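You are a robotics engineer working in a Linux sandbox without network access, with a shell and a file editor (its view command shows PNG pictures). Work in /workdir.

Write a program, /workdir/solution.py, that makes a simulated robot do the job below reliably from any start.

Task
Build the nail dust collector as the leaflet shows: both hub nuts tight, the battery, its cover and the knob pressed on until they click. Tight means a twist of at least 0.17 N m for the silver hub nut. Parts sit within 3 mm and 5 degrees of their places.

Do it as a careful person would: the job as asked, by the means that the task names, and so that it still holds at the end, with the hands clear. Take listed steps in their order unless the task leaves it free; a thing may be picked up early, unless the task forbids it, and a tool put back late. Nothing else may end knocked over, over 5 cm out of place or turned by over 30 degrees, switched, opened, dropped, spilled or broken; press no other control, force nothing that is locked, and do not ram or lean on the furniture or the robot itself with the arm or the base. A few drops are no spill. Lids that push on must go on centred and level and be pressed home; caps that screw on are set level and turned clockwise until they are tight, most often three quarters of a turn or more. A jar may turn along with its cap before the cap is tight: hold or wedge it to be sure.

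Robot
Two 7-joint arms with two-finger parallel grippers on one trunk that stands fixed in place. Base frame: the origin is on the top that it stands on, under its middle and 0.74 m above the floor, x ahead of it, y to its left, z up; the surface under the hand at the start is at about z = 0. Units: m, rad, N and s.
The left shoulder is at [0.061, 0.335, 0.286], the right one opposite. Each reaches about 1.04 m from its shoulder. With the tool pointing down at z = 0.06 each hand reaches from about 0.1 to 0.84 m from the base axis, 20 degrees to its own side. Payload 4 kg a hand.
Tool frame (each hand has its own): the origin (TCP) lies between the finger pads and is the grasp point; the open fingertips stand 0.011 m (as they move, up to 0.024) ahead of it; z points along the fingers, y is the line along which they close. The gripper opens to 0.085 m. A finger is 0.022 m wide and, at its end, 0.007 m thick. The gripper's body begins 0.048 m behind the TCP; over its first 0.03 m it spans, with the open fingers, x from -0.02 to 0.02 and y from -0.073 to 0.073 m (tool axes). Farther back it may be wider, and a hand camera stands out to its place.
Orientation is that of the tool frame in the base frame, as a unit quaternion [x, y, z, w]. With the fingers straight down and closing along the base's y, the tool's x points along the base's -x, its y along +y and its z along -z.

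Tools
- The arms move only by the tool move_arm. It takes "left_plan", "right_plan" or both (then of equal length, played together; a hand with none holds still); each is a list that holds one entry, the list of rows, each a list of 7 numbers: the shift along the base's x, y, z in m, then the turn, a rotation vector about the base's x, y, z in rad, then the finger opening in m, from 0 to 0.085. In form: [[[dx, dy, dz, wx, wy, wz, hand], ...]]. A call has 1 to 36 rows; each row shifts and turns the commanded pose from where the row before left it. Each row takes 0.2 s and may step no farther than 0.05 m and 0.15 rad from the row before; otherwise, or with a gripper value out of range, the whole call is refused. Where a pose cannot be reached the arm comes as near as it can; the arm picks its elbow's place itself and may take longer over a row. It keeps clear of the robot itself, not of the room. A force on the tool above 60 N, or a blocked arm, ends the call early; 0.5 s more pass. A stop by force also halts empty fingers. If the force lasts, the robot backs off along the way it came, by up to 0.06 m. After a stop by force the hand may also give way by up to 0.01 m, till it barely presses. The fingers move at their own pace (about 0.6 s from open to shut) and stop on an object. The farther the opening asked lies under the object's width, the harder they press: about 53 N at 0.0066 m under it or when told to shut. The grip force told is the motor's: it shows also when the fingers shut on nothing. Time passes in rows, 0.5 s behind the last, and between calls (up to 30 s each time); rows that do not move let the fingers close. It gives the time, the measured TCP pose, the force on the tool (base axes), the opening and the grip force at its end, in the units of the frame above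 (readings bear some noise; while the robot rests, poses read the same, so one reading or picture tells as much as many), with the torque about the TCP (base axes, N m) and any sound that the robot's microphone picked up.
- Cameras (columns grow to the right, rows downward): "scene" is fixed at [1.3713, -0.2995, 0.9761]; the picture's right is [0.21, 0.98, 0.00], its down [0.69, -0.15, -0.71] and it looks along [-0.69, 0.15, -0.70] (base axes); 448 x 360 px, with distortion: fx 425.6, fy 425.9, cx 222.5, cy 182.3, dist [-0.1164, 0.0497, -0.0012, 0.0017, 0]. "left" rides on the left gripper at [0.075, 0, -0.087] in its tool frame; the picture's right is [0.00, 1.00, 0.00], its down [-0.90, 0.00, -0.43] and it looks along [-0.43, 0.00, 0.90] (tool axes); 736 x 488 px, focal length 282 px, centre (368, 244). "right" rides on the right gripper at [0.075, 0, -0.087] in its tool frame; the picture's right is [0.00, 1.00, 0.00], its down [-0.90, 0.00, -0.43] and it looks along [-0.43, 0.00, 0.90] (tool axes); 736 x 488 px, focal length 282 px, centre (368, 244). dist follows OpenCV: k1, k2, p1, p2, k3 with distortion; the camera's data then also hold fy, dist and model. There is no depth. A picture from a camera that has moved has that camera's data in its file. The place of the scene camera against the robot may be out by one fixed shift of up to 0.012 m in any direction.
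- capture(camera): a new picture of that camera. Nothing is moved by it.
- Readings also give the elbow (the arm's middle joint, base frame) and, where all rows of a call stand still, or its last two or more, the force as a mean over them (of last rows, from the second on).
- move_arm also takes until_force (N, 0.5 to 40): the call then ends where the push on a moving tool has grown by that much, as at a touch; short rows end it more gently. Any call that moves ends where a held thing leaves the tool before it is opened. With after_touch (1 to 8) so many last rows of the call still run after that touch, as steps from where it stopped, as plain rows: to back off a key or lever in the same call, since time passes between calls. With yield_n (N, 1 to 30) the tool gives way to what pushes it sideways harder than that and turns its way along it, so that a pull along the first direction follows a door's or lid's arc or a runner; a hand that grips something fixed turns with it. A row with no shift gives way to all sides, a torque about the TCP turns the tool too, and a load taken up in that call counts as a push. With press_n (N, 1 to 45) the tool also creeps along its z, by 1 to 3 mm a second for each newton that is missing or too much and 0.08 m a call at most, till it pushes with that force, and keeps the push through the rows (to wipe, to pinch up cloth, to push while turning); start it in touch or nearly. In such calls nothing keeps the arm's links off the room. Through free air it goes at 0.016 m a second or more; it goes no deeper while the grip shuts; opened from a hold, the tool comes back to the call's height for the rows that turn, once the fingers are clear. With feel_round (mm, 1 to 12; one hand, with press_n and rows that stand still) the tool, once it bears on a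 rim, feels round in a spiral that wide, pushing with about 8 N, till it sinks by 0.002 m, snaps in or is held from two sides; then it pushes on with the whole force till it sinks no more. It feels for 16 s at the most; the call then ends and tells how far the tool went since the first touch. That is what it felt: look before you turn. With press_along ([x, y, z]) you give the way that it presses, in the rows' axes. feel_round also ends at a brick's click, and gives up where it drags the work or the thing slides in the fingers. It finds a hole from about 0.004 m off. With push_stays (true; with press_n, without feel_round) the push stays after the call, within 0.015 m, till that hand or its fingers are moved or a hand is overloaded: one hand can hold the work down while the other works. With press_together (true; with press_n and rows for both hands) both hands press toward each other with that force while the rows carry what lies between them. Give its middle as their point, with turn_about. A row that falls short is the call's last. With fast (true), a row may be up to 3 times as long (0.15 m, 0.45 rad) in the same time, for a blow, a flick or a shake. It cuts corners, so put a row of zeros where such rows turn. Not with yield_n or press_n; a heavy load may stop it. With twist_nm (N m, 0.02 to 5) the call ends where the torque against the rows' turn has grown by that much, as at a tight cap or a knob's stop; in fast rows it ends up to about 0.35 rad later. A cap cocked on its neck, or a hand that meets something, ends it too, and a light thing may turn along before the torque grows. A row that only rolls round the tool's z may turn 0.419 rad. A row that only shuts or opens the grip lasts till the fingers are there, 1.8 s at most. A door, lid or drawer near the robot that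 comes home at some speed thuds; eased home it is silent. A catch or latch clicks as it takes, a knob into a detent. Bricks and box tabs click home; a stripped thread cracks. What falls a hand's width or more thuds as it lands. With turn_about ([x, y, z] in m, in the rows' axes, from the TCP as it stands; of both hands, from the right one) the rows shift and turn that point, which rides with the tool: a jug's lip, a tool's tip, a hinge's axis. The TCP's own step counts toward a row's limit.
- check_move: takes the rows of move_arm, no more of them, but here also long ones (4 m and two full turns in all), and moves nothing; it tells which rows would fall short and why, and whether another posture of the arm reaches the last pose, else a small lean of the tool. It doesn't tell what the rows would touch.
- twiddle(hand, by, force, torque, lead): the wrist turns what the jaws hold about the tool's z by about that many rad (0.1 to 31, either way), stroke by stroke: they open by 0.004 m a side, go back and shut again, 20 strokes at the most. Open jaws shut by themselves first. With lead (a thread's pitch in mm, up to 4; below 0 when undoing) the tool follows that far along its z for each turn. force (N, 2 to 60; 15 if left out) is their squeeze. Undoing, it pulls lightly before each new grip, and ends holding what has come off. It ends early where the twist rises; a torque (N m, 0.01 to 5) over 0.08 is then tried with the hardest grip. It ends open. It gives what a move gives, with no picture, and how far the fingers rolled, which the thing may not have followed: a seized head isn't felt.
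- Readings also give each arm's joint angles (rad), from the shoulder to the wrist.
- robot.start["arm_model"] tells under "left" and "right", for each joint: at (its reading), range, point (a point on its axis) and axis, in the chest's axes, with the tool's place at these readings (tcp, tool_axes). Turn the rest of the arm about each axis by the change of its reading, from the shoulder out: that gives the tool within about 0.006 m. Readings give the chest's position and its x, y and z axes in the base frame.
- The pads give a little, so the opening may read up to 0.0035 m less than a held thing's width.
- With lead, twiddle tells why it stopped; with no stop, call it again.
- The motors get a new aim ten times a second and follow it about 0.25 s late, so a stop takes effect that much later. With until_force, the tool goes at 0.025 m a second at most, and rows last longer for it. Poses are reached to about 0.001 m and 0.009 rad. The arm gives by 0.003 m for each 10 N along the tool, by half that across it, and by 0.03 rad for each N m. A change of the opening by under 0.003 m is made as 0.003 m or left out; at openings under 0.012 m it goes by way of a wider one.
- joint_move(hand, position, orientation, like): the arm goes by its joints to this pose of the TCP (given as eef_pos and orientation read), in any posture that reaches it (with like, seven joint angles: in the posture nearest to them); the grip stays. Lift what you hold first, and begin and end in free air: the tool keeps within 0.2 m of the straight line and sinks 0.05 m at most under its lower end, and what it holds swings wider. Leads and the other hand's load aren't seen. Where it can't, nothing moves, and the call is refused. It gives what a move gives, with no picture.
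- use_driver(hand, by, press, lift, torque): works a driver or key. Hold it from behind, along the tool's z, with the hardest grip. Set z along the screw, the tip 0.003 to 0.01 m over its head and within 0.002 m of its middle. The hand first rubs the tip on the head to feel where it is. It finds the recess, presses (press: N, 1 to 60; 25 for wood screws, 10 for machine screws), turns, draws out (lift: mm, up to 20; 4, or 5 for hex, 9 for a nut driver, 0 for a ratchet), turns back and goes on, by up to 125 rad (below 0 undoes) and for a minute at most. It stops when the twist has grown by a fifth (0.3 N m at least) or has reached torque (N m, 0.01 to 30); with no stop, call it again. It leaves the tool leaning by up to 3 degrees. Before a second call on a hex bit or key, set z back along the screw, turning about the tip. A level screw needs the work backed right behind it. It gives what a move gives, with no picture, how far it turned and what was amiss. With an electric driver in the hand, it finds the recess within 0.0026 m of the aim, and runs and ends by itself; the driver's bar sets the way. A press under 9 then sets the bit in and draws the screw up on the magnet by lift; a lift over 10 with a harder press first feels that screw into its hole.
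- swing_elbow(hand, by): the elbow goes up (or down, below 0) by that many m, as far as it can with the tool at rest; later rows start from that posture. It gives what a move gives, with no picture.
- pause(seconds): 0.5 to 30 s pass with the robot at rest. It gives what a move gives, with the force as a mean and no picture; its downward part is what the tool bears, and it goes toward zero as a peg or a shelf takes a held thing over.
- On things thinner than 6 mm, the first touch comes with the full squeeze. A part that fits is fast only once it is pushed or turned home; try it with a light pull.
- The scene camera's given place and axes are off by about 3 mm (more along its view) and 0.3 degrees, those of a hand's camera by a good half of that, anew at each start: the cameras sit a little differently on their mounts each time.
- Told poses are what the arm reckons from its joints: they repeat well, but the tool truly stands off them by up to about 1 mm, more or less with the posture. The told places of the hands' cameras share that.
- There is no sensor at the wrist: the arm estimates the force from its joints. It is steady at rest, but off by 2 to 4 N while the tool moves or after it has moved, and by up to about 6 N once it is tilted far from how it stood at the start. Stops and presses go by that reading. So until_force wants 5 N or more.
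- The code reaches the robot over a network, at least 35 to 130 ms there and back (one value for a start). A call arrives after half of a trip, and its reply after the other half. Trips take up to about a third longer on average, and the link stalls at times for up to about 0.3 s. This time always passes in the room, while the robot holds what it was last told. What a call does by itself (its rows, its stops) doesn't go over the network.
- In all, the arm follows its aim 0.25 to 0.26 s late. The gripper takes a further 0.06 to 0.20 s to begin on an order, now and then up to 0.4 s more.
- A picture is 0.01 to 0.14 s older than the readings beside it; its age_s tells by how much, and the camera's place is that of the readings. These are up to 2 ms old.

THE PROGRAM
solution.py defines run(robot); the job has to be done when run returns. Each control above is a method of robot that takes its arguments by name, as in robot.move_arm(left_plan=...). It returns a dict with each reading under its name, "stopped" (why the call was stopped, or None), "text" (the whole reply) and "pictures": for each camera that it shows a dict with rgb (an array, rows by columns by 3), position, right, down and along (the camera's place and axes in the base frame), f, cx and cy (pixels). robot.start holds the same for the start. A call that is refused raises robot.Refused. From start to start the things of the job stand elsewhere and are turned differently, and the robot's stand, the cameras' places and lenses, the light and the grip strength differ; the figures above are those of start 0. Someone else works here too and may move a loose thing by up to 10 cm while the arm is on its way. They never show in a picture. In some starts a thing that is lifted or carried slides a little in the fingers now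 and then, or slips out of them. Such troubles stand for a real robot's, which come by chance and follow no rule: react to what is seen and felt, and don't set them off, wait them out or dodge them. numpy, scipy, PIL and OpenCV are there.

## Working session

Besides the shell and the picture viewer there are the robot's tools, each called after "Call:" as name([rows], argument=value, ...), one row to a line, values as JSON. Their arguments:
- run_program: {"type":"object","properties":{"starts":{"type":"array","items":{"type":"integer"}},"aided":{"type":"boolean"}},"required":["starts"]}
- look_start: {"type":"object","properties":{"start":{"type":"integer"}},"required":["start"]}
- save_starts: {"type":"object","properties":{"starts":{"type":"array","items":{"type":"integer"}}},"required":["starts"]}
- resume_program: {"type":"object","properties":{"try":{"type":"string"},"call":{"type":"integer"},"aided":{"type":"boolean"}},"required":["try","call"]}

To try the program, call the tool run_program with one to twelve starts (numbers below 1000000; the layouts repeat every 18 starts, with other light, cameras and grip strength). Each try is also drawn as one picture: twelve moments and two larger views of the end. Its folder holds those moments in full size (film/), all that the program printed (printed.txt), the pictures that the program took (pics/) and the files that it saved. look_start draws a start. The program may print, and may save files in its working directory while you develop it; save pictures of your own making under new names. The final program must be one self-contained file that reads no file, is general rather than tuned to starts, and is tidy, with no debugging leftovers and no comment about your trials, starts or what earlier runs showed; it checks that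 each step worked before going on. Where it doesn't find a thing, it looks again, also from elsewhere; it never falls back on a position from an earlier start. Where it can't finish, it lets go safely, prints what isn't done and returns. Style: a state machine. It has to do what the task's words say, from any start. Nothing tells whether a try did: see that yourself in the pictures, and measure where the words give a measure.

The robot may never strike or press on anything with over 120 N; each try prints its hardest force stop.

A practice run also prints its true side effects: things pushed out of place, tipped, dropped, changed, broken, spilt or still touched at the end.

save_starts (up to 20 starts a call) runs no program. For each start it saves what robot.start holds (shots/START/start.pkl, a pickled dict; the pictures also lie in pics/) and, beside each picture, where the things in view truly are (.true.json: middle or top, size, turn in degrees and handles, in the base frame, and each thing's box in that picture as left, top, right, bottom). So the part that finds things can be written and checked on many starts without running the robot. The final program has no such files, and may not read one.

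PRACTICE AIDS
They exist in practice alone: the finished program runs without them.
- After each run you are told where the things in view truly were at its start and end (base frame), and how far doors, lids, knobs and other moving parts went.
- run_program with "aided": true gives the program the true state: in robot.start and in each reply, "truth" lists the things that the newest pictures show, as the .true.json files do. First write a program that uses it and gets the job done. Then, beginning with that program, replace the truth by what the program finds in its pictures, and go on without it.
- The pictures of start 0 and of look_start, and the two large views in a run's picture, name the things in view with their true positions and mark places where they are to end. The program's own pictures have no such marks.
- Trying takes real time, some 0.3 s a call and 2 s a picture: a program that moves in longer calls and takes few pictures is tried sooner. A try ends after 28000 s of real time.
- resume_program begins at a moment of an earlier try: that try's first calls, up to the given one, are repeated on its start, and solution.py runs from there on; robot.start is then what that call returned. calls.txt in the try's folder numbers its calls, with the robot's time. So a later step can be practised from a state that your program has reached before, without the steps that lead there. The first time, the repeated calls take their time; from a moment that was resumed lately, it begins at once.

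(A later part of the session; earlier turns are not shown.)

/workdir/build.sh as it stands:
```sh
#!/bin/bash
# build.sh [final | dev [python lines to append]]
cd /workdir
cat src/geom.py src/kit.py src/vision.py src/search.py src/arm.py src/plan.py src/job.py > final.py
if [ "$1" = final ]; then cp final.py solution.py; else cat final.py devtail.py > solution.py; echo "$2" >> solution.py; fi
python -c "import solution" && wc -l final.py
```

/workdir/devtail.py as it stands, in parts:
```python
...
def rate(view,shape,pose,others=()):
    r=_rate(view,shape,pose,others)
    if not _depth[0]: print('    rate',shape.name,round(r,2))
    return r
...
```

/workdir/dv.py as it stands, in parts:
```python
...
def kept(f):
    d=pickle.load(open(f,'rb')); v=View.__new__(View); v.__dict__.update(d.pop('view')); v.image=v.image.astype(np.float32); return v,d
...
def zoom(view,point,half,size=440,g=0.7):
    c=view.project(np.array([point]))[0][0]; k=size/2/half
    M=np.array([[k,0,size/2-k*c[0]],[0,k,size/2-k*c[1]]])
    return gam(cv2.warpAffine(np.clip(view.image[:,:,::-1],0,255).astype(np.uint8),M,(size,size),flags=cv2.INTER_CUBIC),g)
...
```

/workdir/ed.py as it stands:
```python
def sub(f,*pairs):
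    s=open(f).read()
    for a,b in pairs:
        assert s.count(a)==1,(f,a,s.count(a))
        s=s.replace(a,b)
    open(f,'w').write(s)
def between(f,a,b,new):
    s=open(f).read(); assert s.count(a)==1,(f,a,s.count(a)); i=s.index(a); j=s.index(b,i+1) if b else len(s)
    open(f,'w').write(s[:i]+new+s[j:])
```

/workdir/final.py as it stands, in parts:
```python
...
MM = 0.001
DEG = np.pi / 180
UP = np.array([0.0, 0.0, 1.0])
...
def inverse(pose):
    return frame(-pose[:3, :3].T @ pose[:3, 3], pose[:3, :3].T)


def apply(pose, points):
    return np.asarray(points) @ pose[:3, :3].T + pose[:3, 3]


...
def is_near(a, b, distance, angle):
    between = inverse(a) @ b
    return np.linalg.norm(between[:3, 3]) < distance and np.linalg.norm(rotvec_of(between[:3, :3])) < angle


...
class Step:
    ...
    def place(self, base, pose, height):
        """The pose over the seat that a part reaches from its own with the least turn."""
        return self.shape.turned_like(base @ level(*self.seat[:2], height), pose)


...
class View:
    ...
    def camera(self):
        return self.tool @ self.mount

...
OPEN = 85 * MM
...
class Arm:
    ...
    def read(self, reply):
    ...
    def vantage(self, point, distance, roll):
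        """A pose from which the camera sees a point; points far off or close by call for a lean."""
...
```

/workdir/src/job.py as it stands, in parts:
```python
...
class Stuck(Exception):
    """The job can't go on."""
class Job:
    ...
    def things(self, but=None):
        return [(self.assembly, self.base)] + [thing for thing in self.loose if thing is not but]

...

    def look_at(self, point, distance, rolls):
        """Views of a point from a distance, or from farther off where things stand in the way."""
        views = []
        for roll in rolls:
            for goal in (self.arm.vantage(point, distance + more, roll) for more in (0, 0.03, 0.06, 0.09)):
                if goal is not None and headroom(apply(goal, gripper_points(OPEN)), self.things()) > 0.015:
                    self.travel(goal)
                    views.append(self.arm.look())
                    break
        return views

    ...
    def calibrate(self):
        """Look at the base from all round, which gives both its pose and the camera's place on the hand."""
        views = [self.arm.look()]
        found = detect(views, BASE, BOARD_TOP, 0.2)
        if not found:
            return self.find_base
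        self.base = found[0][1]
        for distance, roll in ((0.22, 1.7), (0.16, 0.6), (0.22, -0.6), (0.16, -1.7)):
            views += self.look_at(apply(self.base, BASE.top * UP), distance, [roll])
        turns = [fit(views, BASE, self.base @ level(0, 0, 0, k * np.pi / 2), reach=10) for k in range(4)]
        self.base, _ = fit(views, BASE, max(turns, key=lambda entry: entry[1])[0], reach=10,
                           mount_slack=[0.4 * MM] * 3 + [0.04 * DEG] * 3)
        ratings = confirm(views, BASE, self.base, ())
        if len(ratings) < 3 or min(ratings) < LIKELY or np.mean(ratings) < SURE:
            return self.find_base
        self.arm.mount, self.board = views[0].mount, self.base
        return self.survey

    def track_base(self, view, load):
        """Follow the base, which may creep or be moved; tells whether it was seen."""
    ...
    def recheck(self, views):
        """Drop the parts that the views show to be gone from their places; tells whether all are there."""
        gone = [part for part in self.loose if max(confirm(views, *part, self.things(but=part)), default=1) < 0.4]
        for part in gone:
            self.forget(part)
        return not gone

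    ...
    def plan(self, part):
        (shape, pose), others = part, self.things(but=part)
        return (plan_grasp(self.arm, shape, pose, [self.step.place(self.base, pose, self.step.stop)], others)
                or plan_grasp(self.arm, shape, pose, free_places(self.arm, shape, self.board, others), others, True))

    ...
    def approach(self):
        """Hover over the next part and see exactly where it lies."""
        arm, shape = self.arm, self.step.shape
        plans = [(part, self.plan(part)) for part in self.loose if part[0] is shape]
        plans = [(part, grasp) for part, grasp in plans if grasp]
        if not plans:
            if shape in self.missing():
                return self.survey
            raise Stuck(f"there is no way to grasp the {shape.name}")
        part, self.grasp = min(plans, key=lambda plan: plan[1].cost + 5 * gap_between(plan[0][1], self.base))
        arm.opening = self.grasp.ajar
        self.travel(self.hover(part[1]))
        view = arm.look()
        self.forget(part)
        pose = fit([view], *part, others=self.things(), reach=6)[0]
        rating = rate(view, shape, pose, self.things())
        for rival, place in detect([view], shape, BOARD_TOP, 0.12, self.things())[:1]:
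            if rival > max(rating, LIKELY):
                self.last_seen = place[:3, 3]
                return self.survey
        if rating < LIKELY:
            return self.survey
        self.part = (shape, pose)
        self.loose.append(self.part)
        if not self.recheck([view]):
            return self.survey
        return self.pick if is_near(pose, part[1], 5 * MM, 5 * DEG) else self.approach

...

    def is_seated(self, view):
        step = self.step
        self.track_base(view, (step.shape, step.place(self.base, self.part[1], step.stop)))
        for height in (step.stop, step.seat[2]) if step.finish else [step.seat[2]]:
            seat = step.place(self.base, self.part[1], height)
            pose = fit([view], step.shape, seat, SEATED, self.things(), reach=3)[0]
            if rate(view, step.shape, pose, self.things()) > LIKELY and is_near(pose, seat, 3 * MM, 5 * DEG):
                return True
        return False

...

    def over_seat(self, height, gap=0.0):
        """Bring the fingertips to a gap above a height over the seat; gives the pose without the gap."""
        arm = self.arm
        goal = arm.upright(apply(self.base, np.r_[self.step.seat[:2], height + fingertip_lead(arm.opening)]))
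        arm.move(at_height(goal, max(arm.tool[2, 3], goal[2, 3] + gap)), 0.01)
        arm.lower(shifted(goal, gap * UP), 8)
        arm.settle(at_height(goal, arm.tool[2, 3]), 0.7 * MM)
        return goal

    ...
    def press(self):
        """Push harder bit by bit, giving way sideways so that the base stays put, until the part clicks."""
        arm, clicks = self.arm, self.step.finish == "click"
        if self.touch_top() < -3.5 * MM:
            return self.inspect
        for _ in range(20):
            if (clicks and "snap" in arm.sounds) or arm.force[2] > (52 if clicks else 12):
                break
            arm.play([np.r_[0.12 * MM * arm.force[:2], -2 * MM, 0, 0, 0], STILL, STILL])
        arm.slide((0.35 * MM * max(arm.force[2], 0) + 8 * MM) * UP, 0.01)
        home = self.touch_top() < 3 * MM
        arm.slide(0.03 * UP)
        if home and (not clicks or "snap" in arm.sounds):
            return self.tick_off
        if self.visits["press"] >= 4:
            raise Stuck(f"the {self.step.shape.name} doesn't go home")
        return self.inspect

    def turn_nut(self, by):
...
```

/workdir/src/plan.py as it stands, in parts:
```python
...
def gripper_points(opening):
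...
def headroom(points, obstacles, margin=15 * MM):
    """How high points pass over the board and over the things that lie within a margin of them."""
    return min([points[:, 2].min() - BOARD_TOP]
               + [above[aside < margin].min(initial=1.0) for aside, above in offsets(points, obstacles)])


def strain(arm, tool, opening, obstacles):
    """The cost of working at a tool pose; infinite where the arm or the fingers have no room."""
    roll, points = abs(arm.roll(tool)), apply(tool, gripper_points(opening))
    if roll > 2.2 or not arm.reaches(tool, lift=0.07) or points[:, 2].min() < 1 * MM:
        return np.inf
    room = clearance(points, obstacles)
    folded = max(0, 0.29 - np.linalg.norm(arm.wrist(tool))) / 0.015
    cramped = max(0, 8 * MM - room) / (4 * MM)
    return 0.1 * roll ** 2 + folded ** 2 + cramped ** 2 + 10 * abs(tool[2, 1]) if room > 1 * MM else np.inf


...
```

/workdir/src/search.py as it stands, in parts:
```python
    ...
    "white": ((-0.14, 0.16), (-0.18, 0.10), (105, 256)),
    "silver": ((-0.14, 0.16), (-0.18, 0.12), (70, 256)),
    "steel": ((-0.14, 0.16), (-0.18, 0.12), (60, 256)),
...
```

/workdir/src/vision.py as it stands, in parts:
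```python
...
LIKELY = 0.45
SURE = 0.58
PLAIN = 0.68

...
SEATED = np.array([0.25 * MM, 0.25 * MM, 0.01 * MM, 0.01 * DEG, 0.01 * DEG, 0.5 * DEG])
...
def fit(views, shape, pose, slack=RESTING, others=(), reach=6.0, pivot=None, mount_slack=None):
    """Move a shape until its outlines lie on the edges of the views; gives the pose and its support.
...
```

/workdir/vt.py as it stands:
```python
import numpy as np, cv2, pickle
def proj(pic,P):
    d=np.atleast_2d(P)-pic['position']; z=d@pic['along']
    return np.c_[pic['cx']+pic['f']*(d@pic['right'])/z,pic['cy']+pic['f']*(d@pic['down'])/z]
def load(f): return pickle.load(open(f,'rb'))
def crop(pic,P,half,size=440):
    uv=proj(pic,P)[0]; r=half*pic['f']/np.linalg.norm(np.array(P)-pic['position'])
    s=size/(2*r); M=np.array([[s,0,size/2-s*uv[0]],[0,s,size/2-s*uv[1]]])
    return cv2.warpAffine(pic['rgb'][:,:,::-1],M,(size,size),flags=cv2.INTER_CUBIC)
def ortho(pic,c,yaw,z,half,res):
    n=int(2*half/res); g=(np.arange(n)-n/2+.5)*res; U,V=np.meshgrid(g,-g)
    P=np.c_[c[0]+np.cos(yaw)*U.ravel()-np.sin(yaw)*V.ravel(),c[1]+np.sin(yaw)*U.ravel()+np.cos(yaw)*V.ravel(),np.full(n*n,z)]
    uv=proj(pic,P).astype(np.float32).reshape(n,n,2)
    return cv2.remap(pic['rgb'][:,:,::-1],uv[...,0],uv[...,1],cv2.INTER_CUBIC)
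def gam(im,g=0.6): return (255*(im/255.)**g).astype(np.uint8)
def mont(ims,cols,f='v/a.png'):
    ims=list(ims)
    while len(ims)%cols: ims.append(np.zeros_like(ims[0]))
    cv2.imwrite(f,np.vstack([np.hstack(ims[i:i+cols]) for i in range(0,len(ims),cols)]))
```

```bash
cd /workdir; for s in 25 26 33 35 38 37 31; do echo "#### $s"; cat runs/016_start$s/printed.txt | cut -c1-200; grep -E "^==|pin|DROP|LEFT|rate" runs/016_start$s/dev.txt | tail -12 | cut -c1-150; done
```

```text
#### 25
the motor slipped out
the impeller slipped out
stopped: too many tries to align
not done: impeller, impeller, hub nut, hub nut, battery, knob, battery cover, shroud, filter, filter, grille, wrist rest
done 2 real 1936
== 2 approach call 734 t 1306.4 real 1811
    rate impeller 0.84
== 2 pick call 738 t 1312.8 real 1815
== 2 approach call 745 t 1321.4 real 1822
    rate impeller 0.03
== 2 survey call 750 t 1326.3 real 1825
    pin impeller 3 0.84 [461.52  92.49   8.    -0.     0.  ] [461.48  92.48   8.    -0.     0.  ]
    pin impeller 3 0.3 [ 468.06 -133.6    34.      0.      0.  ] [ 469.11 -132.79   34.      0.      0.  ]
== 2 approach call 829 t 1424.4 real 1899
    rate impeller 0.85
== 2 pick call 833 t 1431.0 real 1903
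== 2 carry call 838 t 1437.9 real 1910
#### 26
the motor slipped out
stopped: the motor is nowhere to be seen
not done: motor, impeller, impeller, hub nut, hub nut, battery, knob, battery cover, shroud, filter, filter, grille, wrist rest
done 1 real 867
    pin motor 3 0.19 [559.87  13.89   0.    85.68   0.  ] [561.71  13.8    8.   102.36   0.  ]
    pin motor 3 0.15 [217.7   91.14   0.    44.48   0.  ] [217.6   91.77  34.    39.7    0.  ]
    pin hub nut 3 0.86 [595.74  -7.35   8.     0.     0.  ] [596.35  -7.13   8.    -0.     0.  ]
    pin motor 3 0.38 [341.42   0.24  34.    44.     0.  ] [341.15  -0.61  34.    45.3    0.  ]
    pin motor 3 0.28 [265.28  74.14  34.    44.4    0.  ] [262.24  77.95   8.    47.95   0.  ]
    pin motor 3 0.22 [ 646.13 -315.8     8.     50.61    0.  ] [ 643.39 -315.86   34.     44.64    0.  ]
    pin motor 3 0.26 [ 756.18 -173.6    34.     45.02    0.  ] [ 762.11 -174.38   41.72   43.49   13.2 ]
    pin motor 3 0.21 [ 669.54 -346.95    8.     41.43    0.  ] [ 671.24 -347.92   34.     44.96    0.  ]
    pin motor 3 0.0 [ 87.2  385.48   8.    61.36   0.  ] [ 87.2  385.48   8.    61.36   0.  ]
    pin motor 3 0.29 [286.33  57.47  34.    44.87   0.  ] [288.61  54.42  34.    49.03   0.  ]
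    pin motor 3 0.2 [209.55  84.67   8.    44.63   0.  ] [209.89  85.14  34.    46.79   0.  ]
    pin motor 3 0.31 [271.82  64.3   34.    46.28   0.  ] [266.41  68.15   0.    44.72   0.  ]
#### 33
the motor slipped out
the impeller slipped out
stopped: the impeller is nowhere to be seen
not done: impeller, hub nut, hub nut, battery, knob, battery cover, shroud, filter, filter, grille, wrist rest
done 3 real 557
== 2 survey call 126 t 229.5 real 385
== 2 approach call 180 t 311.0 real 451
    rate impeller 0.85
== 2 pick call 184 t 319.2 real 456
== 2 carry call 189 t 325.9 real 462
== 2 align call 191 t 334.1 real 474
== 2 insert call 193 t 335.3 real 478
== 2 inspect call 198 t 346.1 real 493
    rate impeller 0.88
== 2 tick_off call 202 t 349.9 real 496
== 3 approach call 202 t 349.9 real 496
== 3 survey call 202 t 349.9 real 496
#### 35
the motor slipped out
the motor slipped out
the impeller slipped out
the impeller slipped out
stopped: the impeller is nowhere to be seen
not done: impeller, hub nut, hub nut, battery, knob, battery cover, shroud, filter, filter, grille, wrist rest
done 3 real 585
== 3 approach call 211 t 340.1 real 487
    rate impeller 0.78
== 3 pick call 215 t 345.8 real 491
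== 3 carry call 220 t 351.9 real 498
    DROP impeller 20 of 20
    LEFT impeller [ 45.04   5.31  81.63 179.86   0.23]
== 3 recover call 223 t 362.4 real 518
== 3 inspect call 224 t 363.6 real 518
    rate impeller 0.11
    rate impeller 0.14
    rate impeller 0.12
== 3 survey call 233 t 375.4 real 527
#### 38
the motor slipped out
the impeller slipped out
the impeller slipped out
the hub nut slipped out
the hub nut slipped out
stopped: there is no way to grasp the hub nut
not done: hub nut, battery, knob, battery cover, shroud, filter, filter, grille, wrist rest
done 5 real 1253
    LEFT hub nut [ 44.75   5.06  80.21 179.72   0.04]
== 5 recover call 488 t 940.4 real 1224
== 5 inspect call 489 t 941.6 real 1225
    rate hub nut 0.0
    rate hub nut 0.0
    rate hub nut 0.0
    rate hub nut 0.0
    rate hub nut 0.0
    rate hub nut 0.0
== 5 survey call 498 t 954.1 real 1233
    pin hub nut 3 0.61 [567.49 132.93  34.    -0.     0.  ] [568.15 132.85  34.    -0.     0.  ]
== 5 approach call 513 t 978.3 real 1249
#### 37
the motor slipped out
the hub nut slipped out
the battery slipped out
the knob slipped out
the shroud slipped out
the filter slipped out
the wrist rest slipped out
stopped: the wrist rest doesn't go home
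not done: wrist rest
done 13 real 2103
== 13 inspect call 656 t 1346.4 real 1941
    rate wrist rest 0.63
== 13 press call 659 t 1348.9 real 1943
== 13 inspect call 673 t 1367.1 real 1977
    rate wrist rest 0.65
== 13 press call 676 t 1369.5 real 1979
== 13 inspect call 691 t 1389.1 real 2013
    rate wrist rest 0.65
== 13 press call 694 t 1391.5 real 2015
== 13 inspect call 712 t 1414.6 real 2060
    rate wrist rest 0.64
== 13 press call 715 t 1417.0 real 2062
#### 31
the motor slipped out
the motor slipped out
the impeller slipped out
the battery slipped out
the knob slipped out
the battery cover slipped out
the shroud slipped out
stopped: the shroud is nowhere to be seen
not done: shroud, filter, filter, grille, wrist rest
done 9 real 2085
    pin shroud 3 0.25 [814.04 122.11   0.     3.22   0.  ] [812.96 121.05  -0.     2.89   0.  ]
    pin shroud 3 0.34 [773.46 112.08  -0.    -0.45   0.  ] [775.53 113.2    8.     0.82   0.  ]
    pin shroud 3 0.21 [601.7  420.45   8.    90.03   0.  ] [603.86 422.11  34.    89.73   0.  ]
    pin shroud 3 0.27 [776.58  67.23   0.    91.46   0.  ] [778.5   69.59   8.    91.1    0.  ]
    pin shroud 3 0.29 [647.66 449.9    8.    -0.25   0.  ] [647.41 449.79   8.     0.1    0.  ]
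    pin shroud 3 0.18 [384.09 401.37   8.    -0.08   0.  ] [382.77 402.55  -0.    -0.33   0.  ]
    pin shroud 3 0.16 [969.25 358.52   8.     0.31   0.  ] [968.   358.03  34.    -0.97   0.  ]
    pin shroud 3 0.32 [780.4   67.97   8.    91.74   0.  ] [783.19  71.4    4.37  91.82   2.53]
    pin shroud 3 0.46 [746.6  116.03  34.     0.97   0.  ] [738.82 116.46  -0.     1.66   0.  ]
    pin shroud 3 0.33 [754.63 122.24   8.     0.71   0.  ] [755.1  120.37  -0.     2.53   0.  ]
    pin shroud 3 0.27 [479.32 530.42   8.    90.12   0.  ] [479.   530.89   8.    89.89   0.  ]
    pin shroud 3 0.24 [331.92 437.58   8.     0.15   0.  ] [331.77 434.21   8.    -0.11   0.  ]
```

```bash
cd /workdir; python - <<'E'
exec(open('dv.py').read())
ims=[]
fs=sorted(glob.glob('runs/016_start38/v*.pkl'))
for f in fs:
    n=int(f[-8:-4])
    if n>464:
        v,d=kept(f); p=(0.625,0.166,0.046) if n<486 else (0.568,0.133,0.046)
        dist=np.linalg.norm(v.camera[:3,3]-p)
        if dist<0.22: im=zoom(v,p,0.04*282/dist,260); cv2.putText(im,str(n),(5,20),0,.7,(0,0,255),2); ims.append(im)
mont(ims[:10],5)
E
```

```text
(no output)
```

View /workdir/v/a.png

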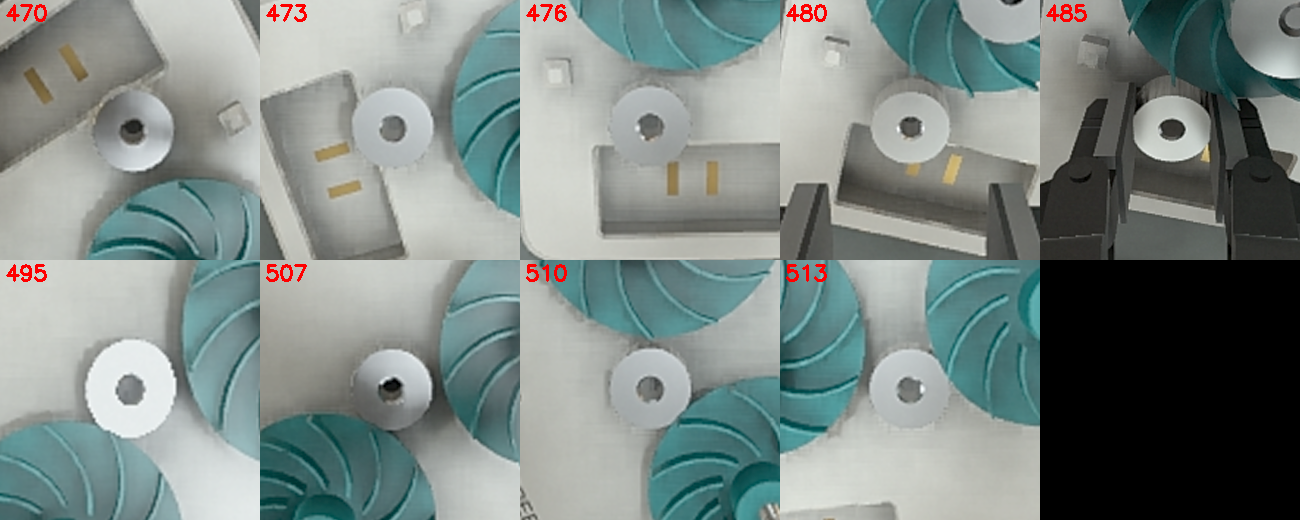

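```bash
cd /workdir; python - <<'E'
from ed import *
sub('src/search.py',('''    "silver": ((-0.14, 0.16), (-0.18, 0.12), (70, 256)),''','''    "silver": ((-0.16, 0.24), (-0.24, 0.14), (30, 256)),'''))
sub('src/plan.py',('''def strain(arm''','''def spares_leaflet(points, board):
    """The leaflet leans back on a stand behind the board."""
    _, back, height = apply(inverse(board), points).T
    return (back < 0.115 + 0.5 * height).all()


def strain(arm'''))
sub('src/job.py',('''            for goal in (self.arm.vantage(point, distance + more, roll) for more in (0, 0.03, 0.06, 0.09)):
                if goal is not None and headroom(apply(goal, gripper_points(OPEN)), self.things()) > 0.015:
''','''            for goal in (self.arm.vantage(point, distance + more, roll) for more in (0, 0.03, 0.06, 0.09, 0.12)):
                if goal is not None and self.has_room(goal):
'''),('''    def look_at(self''','''    def has_room(self, tool):
        points = apply(tool, gripper_points(OPEN))
        return headroom(points, self.things()) > 0.015 and spares_leaflet(points, self.board)

    def look_at(self'''),
('''        self.base = found[0][1]
        for distance''','''        self.base = self.board = found[0][1]
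        for distance'''),
('''        if not self.recheck([view]):
            return self.survey''','''        if self.visits["approach"] < 4 and not self.recheck([view]):
            return self.survey'''))
E
./build.sh dev "RESUME='/workdir/runs/016_start38/s0460.pkl'; UNTIL=6"; ls runs/016_start38/s04*
```

```text
1327 final.py
runs/016_start38/s0412.pkl
runs/016_start38/s0417.pkl
runs/016_start38/s0422.pkl
runs/016_start38/s0424.pkl
runs/016_start38/s0426.pkl
runs/016_start38/s0430.pkl
runs/016_start38/s0433.pkl
runs/016_start38/s0439.pkl
runs/016_start38/s0444.pkl
runs/016_start38/s0448.pkl
runs/016_start38/s0460.pkl
runs/016_start38/s0476.pkl
runs/016_start38/s0480.pkl
runs/016_start38/s0485.pkl
runs/016_start38/s0488.pkl
runs/016_start38/s0489.pkl
runs/016_start38/s0498.pkl
```

Call:
resume_program(try="016_start38", call=460, aided=true)

```text
start 38: the program ran to its end; ended at 1972 s after 109 calls; force stops 0; side effects: none; picture: runs/017_start38/film.png
truly, at the start (base frame, m): dust collector base middle [0.57, 0.118, 0.029], turned 180.0 degrees; fan motor middle [0.385, 0.295, 0.037], turned -174.0 degrees; fan impeller middle [0.4, 0.195, 0.018], turned 180.0 degrees; pleated dust filter middle [0.4, 0.075, 0.021], turned 180.0 degrees; fan motor middle [0.323, 0.29, 0.037], turned -134.0 degrees; fan impeller middle [0.295, 0.195, 0.018], turned -160.0 degrees; pleated dust filter middle [0.292, 0.075, 0.021], turned 180.0 degrees; fan shroud middle [0.794, 0.068, 0.046], turned 180.0 degrees; steel grille middle [0.792, 0.284, 0.018], turned 180.0 degrees; wrist rest middle [0.792, 0.179, 0.048], turned 180.0 degrees; silver hub nut middle [0.656, 0.244, 0.014], turned 161.0 degrees; silver hub nut middle [0.58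, 0.255, 0.014], turned 180.0 degrees; orange battery pack middle [0.625, 0.31, 0.02], turned 180.0 degrees; battery cover middle [0.51, 0.31, 0.015], turned 180.0 degrees; speed knob middle [0.505, 0.253, 0.016], turned 180.0 degrees; dust collector leaflet middle [0.603, -0.165, 0.133], turned 177.0 degrees
truly, at the end (base frame, m): dust collector base middle [0.57, 0.118, 0.029], turned 180.0 degrees; fan motor middle [0.615, 0.112, 0.049], turned -180.0 degrees; fan impeller middle [0.615, 0.113, 0.056], turned 176.0 degrees; pleated dust filter middle [0.4, 0.075, 0.021], turned 180.0 degrees; fan motor middle [0.525, 0.113, 0.049], turned -90.0 degrees; fan impeller middle [0.526, 0.112, 0.056], turned -165.0 degrees; pleated dust filter middle [0.292, 0.075, 0.021], turned 180.0 degrees; fan shroud middle [0.794, 0.068, 0.046], turned 180.0 degrees; steel grille middle [0.792, 0.284, 0.018], turned 180.0 degrees; wrist rest middle [0.792, 0.179, 0.048], turned 180.0 degrees; silver hub nut middle [0.615, 0.112, 0.072], turned 145.0 degrees; silver hub nut middle [0.526, 0.113, 0.072], turned 171.0 degrees; orange battery pack middle [0.625, 0.31, 0.02], turned 180.0 degrees; battery cover middle [0.51, 0.31, 0.015], turned 180.0 degrees; speed knob middle [0.505, 0.253, 0.016], turned 180.0 degrees; dust collector board middle [0.57, 0.18, 0.004], turned 180.0 degrees
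stopped: too many tries to screw
not done: hub nut, battery, knob, battery cover, shroud, filter, filter, grille, wrist rest
done 5 real 1916
```

```bash
cd /workdir; sed -n '/insert/,$p' runs/017_start38/dev.txt | cut -c1-200 | head -50; grep -n -E "twiddle|stopped|rolled|eef_pos" runs/017_start38/log.txt | tail -30 | cut -c1-220
```

```text
== 5 insert call 490 t 942.3 real 47
    lower -6.1 [0.6 2.9 1. ] [-0.1  0.2]
== 5 inspect call 495 t 950.0 real 57
    look 498
    fit base 0.88 [-0.45 -0.16  0.    0.03  0.  ]
    fit hub nut 0.55 [ 0.57 -0.55 -0.    0.    0.  ]
    rate hub nut 0.55
== 5 screw call 498 t 953.0 real 60
    lower -1.0 [0.8 1.3 1.2] [-0.53 -0.83]
      ! 503 fingers rolled: 13.003
== 5 screw call 503 t 1021.0 real 165
    lower 0.1 [-1.9  1.4 -1.1] [ 0.07 -0.93]
      ! 508 fingers rolled: 13.003
== 5 screw call 508 t 1084.9 real 280
    lower 0.2 [-0.2  1.8 -1.1] [-0.13 -0.23]
      ! 512 fingers rolled: 13.003
== 5 screw call 512 t 1148.2 real 394
    lower 0.4 [-0.8  1.3 -0.5] [-0.23 -0.13]
      ! 516 fingers rolled: 13.003
== 5 screw call 516 t 1211.2 real 498
    lower 0.1 [0.6 0.9 0.4] [-0.43  0.17]
      ! 520 fingers rolled: 13.003
== 5 screw call 520 t 1274.2 real 641
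    lower -0.1 [ 1.2  1.5 -0.3] [0.17 0.67]
      ! 524 fingers rolled: 13.003
== 5 screw call 524 t 1336.9 real 750
    lower -0.0 [ 0.4  1.5 -0.1] [0.07 0.17]
      ! 528 fingers rolled: 13.003
== 5 screw call 528 t 1399.5 real 851
    lower -0.1 [-0.5  2.7 -1. ] [-0.03 -0.53]
      ! 532 fingers rolled: 13.003
== 5 screw call 532 t 1461.9 real 963
    lower -0.3 [0.  0.6 1.6] [-0.13  0.17]
      ! 536 fingers rolled: 13.003
== 5 screw call 536 t 1524.3 real 1078
    lower 1.4 [-0.4  0.8  0. ] [0.57 0.07]
      ! 540 fingers rolled: 13.003
== 5 screw call 540 t 1588.5 real 1191
    lower 1.1 [-0.2  0.5 -0.7] [-0.63 -0.13]
      ! 544 fingers rolled: 13.003
== 5 screw call 544 t 1650.8 real 1302
    lower 0.3 [-0.6  1.8  0.1] [-0.33  0.47]
      ! 548 fingers rolled: 13.003
== 5 screw call 548 t 1713.5 real 1416
    lower -0.0 [-0.5  1.  -0.3] [-0.43  0.07]
      ! 552 fingers rolled: 13.003
== 5 screw call 552 t 1776.6 real 1534
    lower 0.2 [0.  2.9 1.6] [ 0.37 -0.33]
      ! 556 fingers rolled: 13.003
== 5 screw call 556 t 1839.4 real 1647
792:fingers rolled: 13.003
796:left_eef_pos: [0.5254, 0.1138, 0.0891]
806:left_eef_pos: [0.5261, 0.1127, 0.0912]
815:left_eef_pos: [0.5258, 0.1125, 0.0912]
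822:--- 552 twiddle {'hand': 'left', 'by': 13.0, 'force': 15, 'torque': 0.3, 'lead': 1}
824:left_eef_pos: [0.5268, 0.1137, 0.0897]
832:fingers rolled: 13.003
836:left_eef_pos: [0.5268, 0.1137, 0.0896]
846:left_eef_pos: [0.5264, 0.1132, 0.0914]
855:left_eef_pos: [0.5266, 0.1121, 0.0914]
862:--- 556 twiddle {'hand': 'left', 'by': 13.0, 'force': 15, 'torque': 0.3, 'lead': 1}
864:left_eef_pos: [0.526, 0.113, 0.0896]
872:fingers rolled: 13.003
876:left_eef_pos: [0.5259, 0.113, 0.0896]
886:left_eef_pos: [0.5268, 0.1135, 0.0911]
895:left_eef_pos: [0.5261, 0.1117, 0.091]
904:left_eef_pos: [0.5256, 0.1129, 0.0908]
914:left_eef_pos: [0.5272, 0.1122, 0.0916]
924:left_eef_pos: [0.526, 0.112, 0.0905]
932:--- 563 twiddle {'hand': 'left', 'by': 13.0, 'force': 15, 'torque': 0.3, 'lead': 1}
934:left_eef_pos: [0.5272, 0.1137, 0.0899]
942:fingers rolled: 13.003
946:left_eef_pos: [0.5272, 0.1137, 0.0899]
956:left_eef_pos: [0.5261, 0.1133, 0.0907]
965:left_eef_pos: [0.5265, 0.112, 0.0906]
972:--- 567 twiddle {'hand': 'left', 'by': 13.0, 'force': 15, 'torque': 0.3, 'lead': 1}
974:left_eef_pos: [0.5262, 0.1123, 0.0911]
982:fingers rolled: 13.003
986:left_eef_pos: [0.5257, 0.1122, 0.251]
995:left_eef_pos: [0.5124, 0.119, 0.3996]
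```

```bash
cd /workdir; python - <<'E'
from ed import *
sub('src/vision.py',('PLAIN = 0.68','PLAIN = 0.7'))
between('src/job.py','    def is_seated(','    def over_seat(','''    def rate_seated(self, view):
        step, ratings = self.step, []
        self.track_base(view, (step.shape, step.place(self.base, self.part[1], step.stop)))
        for height in (step.stop, step.seat[2]) if step.finish else [step.seat[2]]:
            seat = step.place(self.base, self.part[1], height)
            pose = fit([view], step.shape, seat, SEATED, self.things(), reach=3)[0]
            ratings.append(rate(view, step.shape, pose, self.things()) * is_near(pose, seat, 3 * MM, 5 * DEG))
        return max(ratings)

    def inspect(self):
        """See that the part has gone onto its seat, from several sides unless that is plain at once."""
        step, self.arm.opening, ratings = self.step, OPEN, []
        self.last_seen = apply(self.base, step.seat + step.shape.height * UP)
        for roll in (0, 1.3, -1.3):
            if not ratings or ratings[0] < PLAIN:
                ratings += map(self.rate_seated, self.look_at(self.last_seen, 0.19, [roll]))
        if sum(ratings) <= LIKELY * len(ratings):
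            return self.survey
        return {"screw": self.screw, "click": self.press, "sink": self.press, None: self.tick_off}[step.finish]

''')
sub('src/job.py',('''        if self.visits["press"] >= 4:
            raise Stuck(f"the {self.step.shape.name} doesn't go home")
        return self.inspect
''','''        return self.inspect if self.visits["press"] % 3 else self.survey
'''))
E
./build.sh dev ""
```

```text
1326 final.py
```

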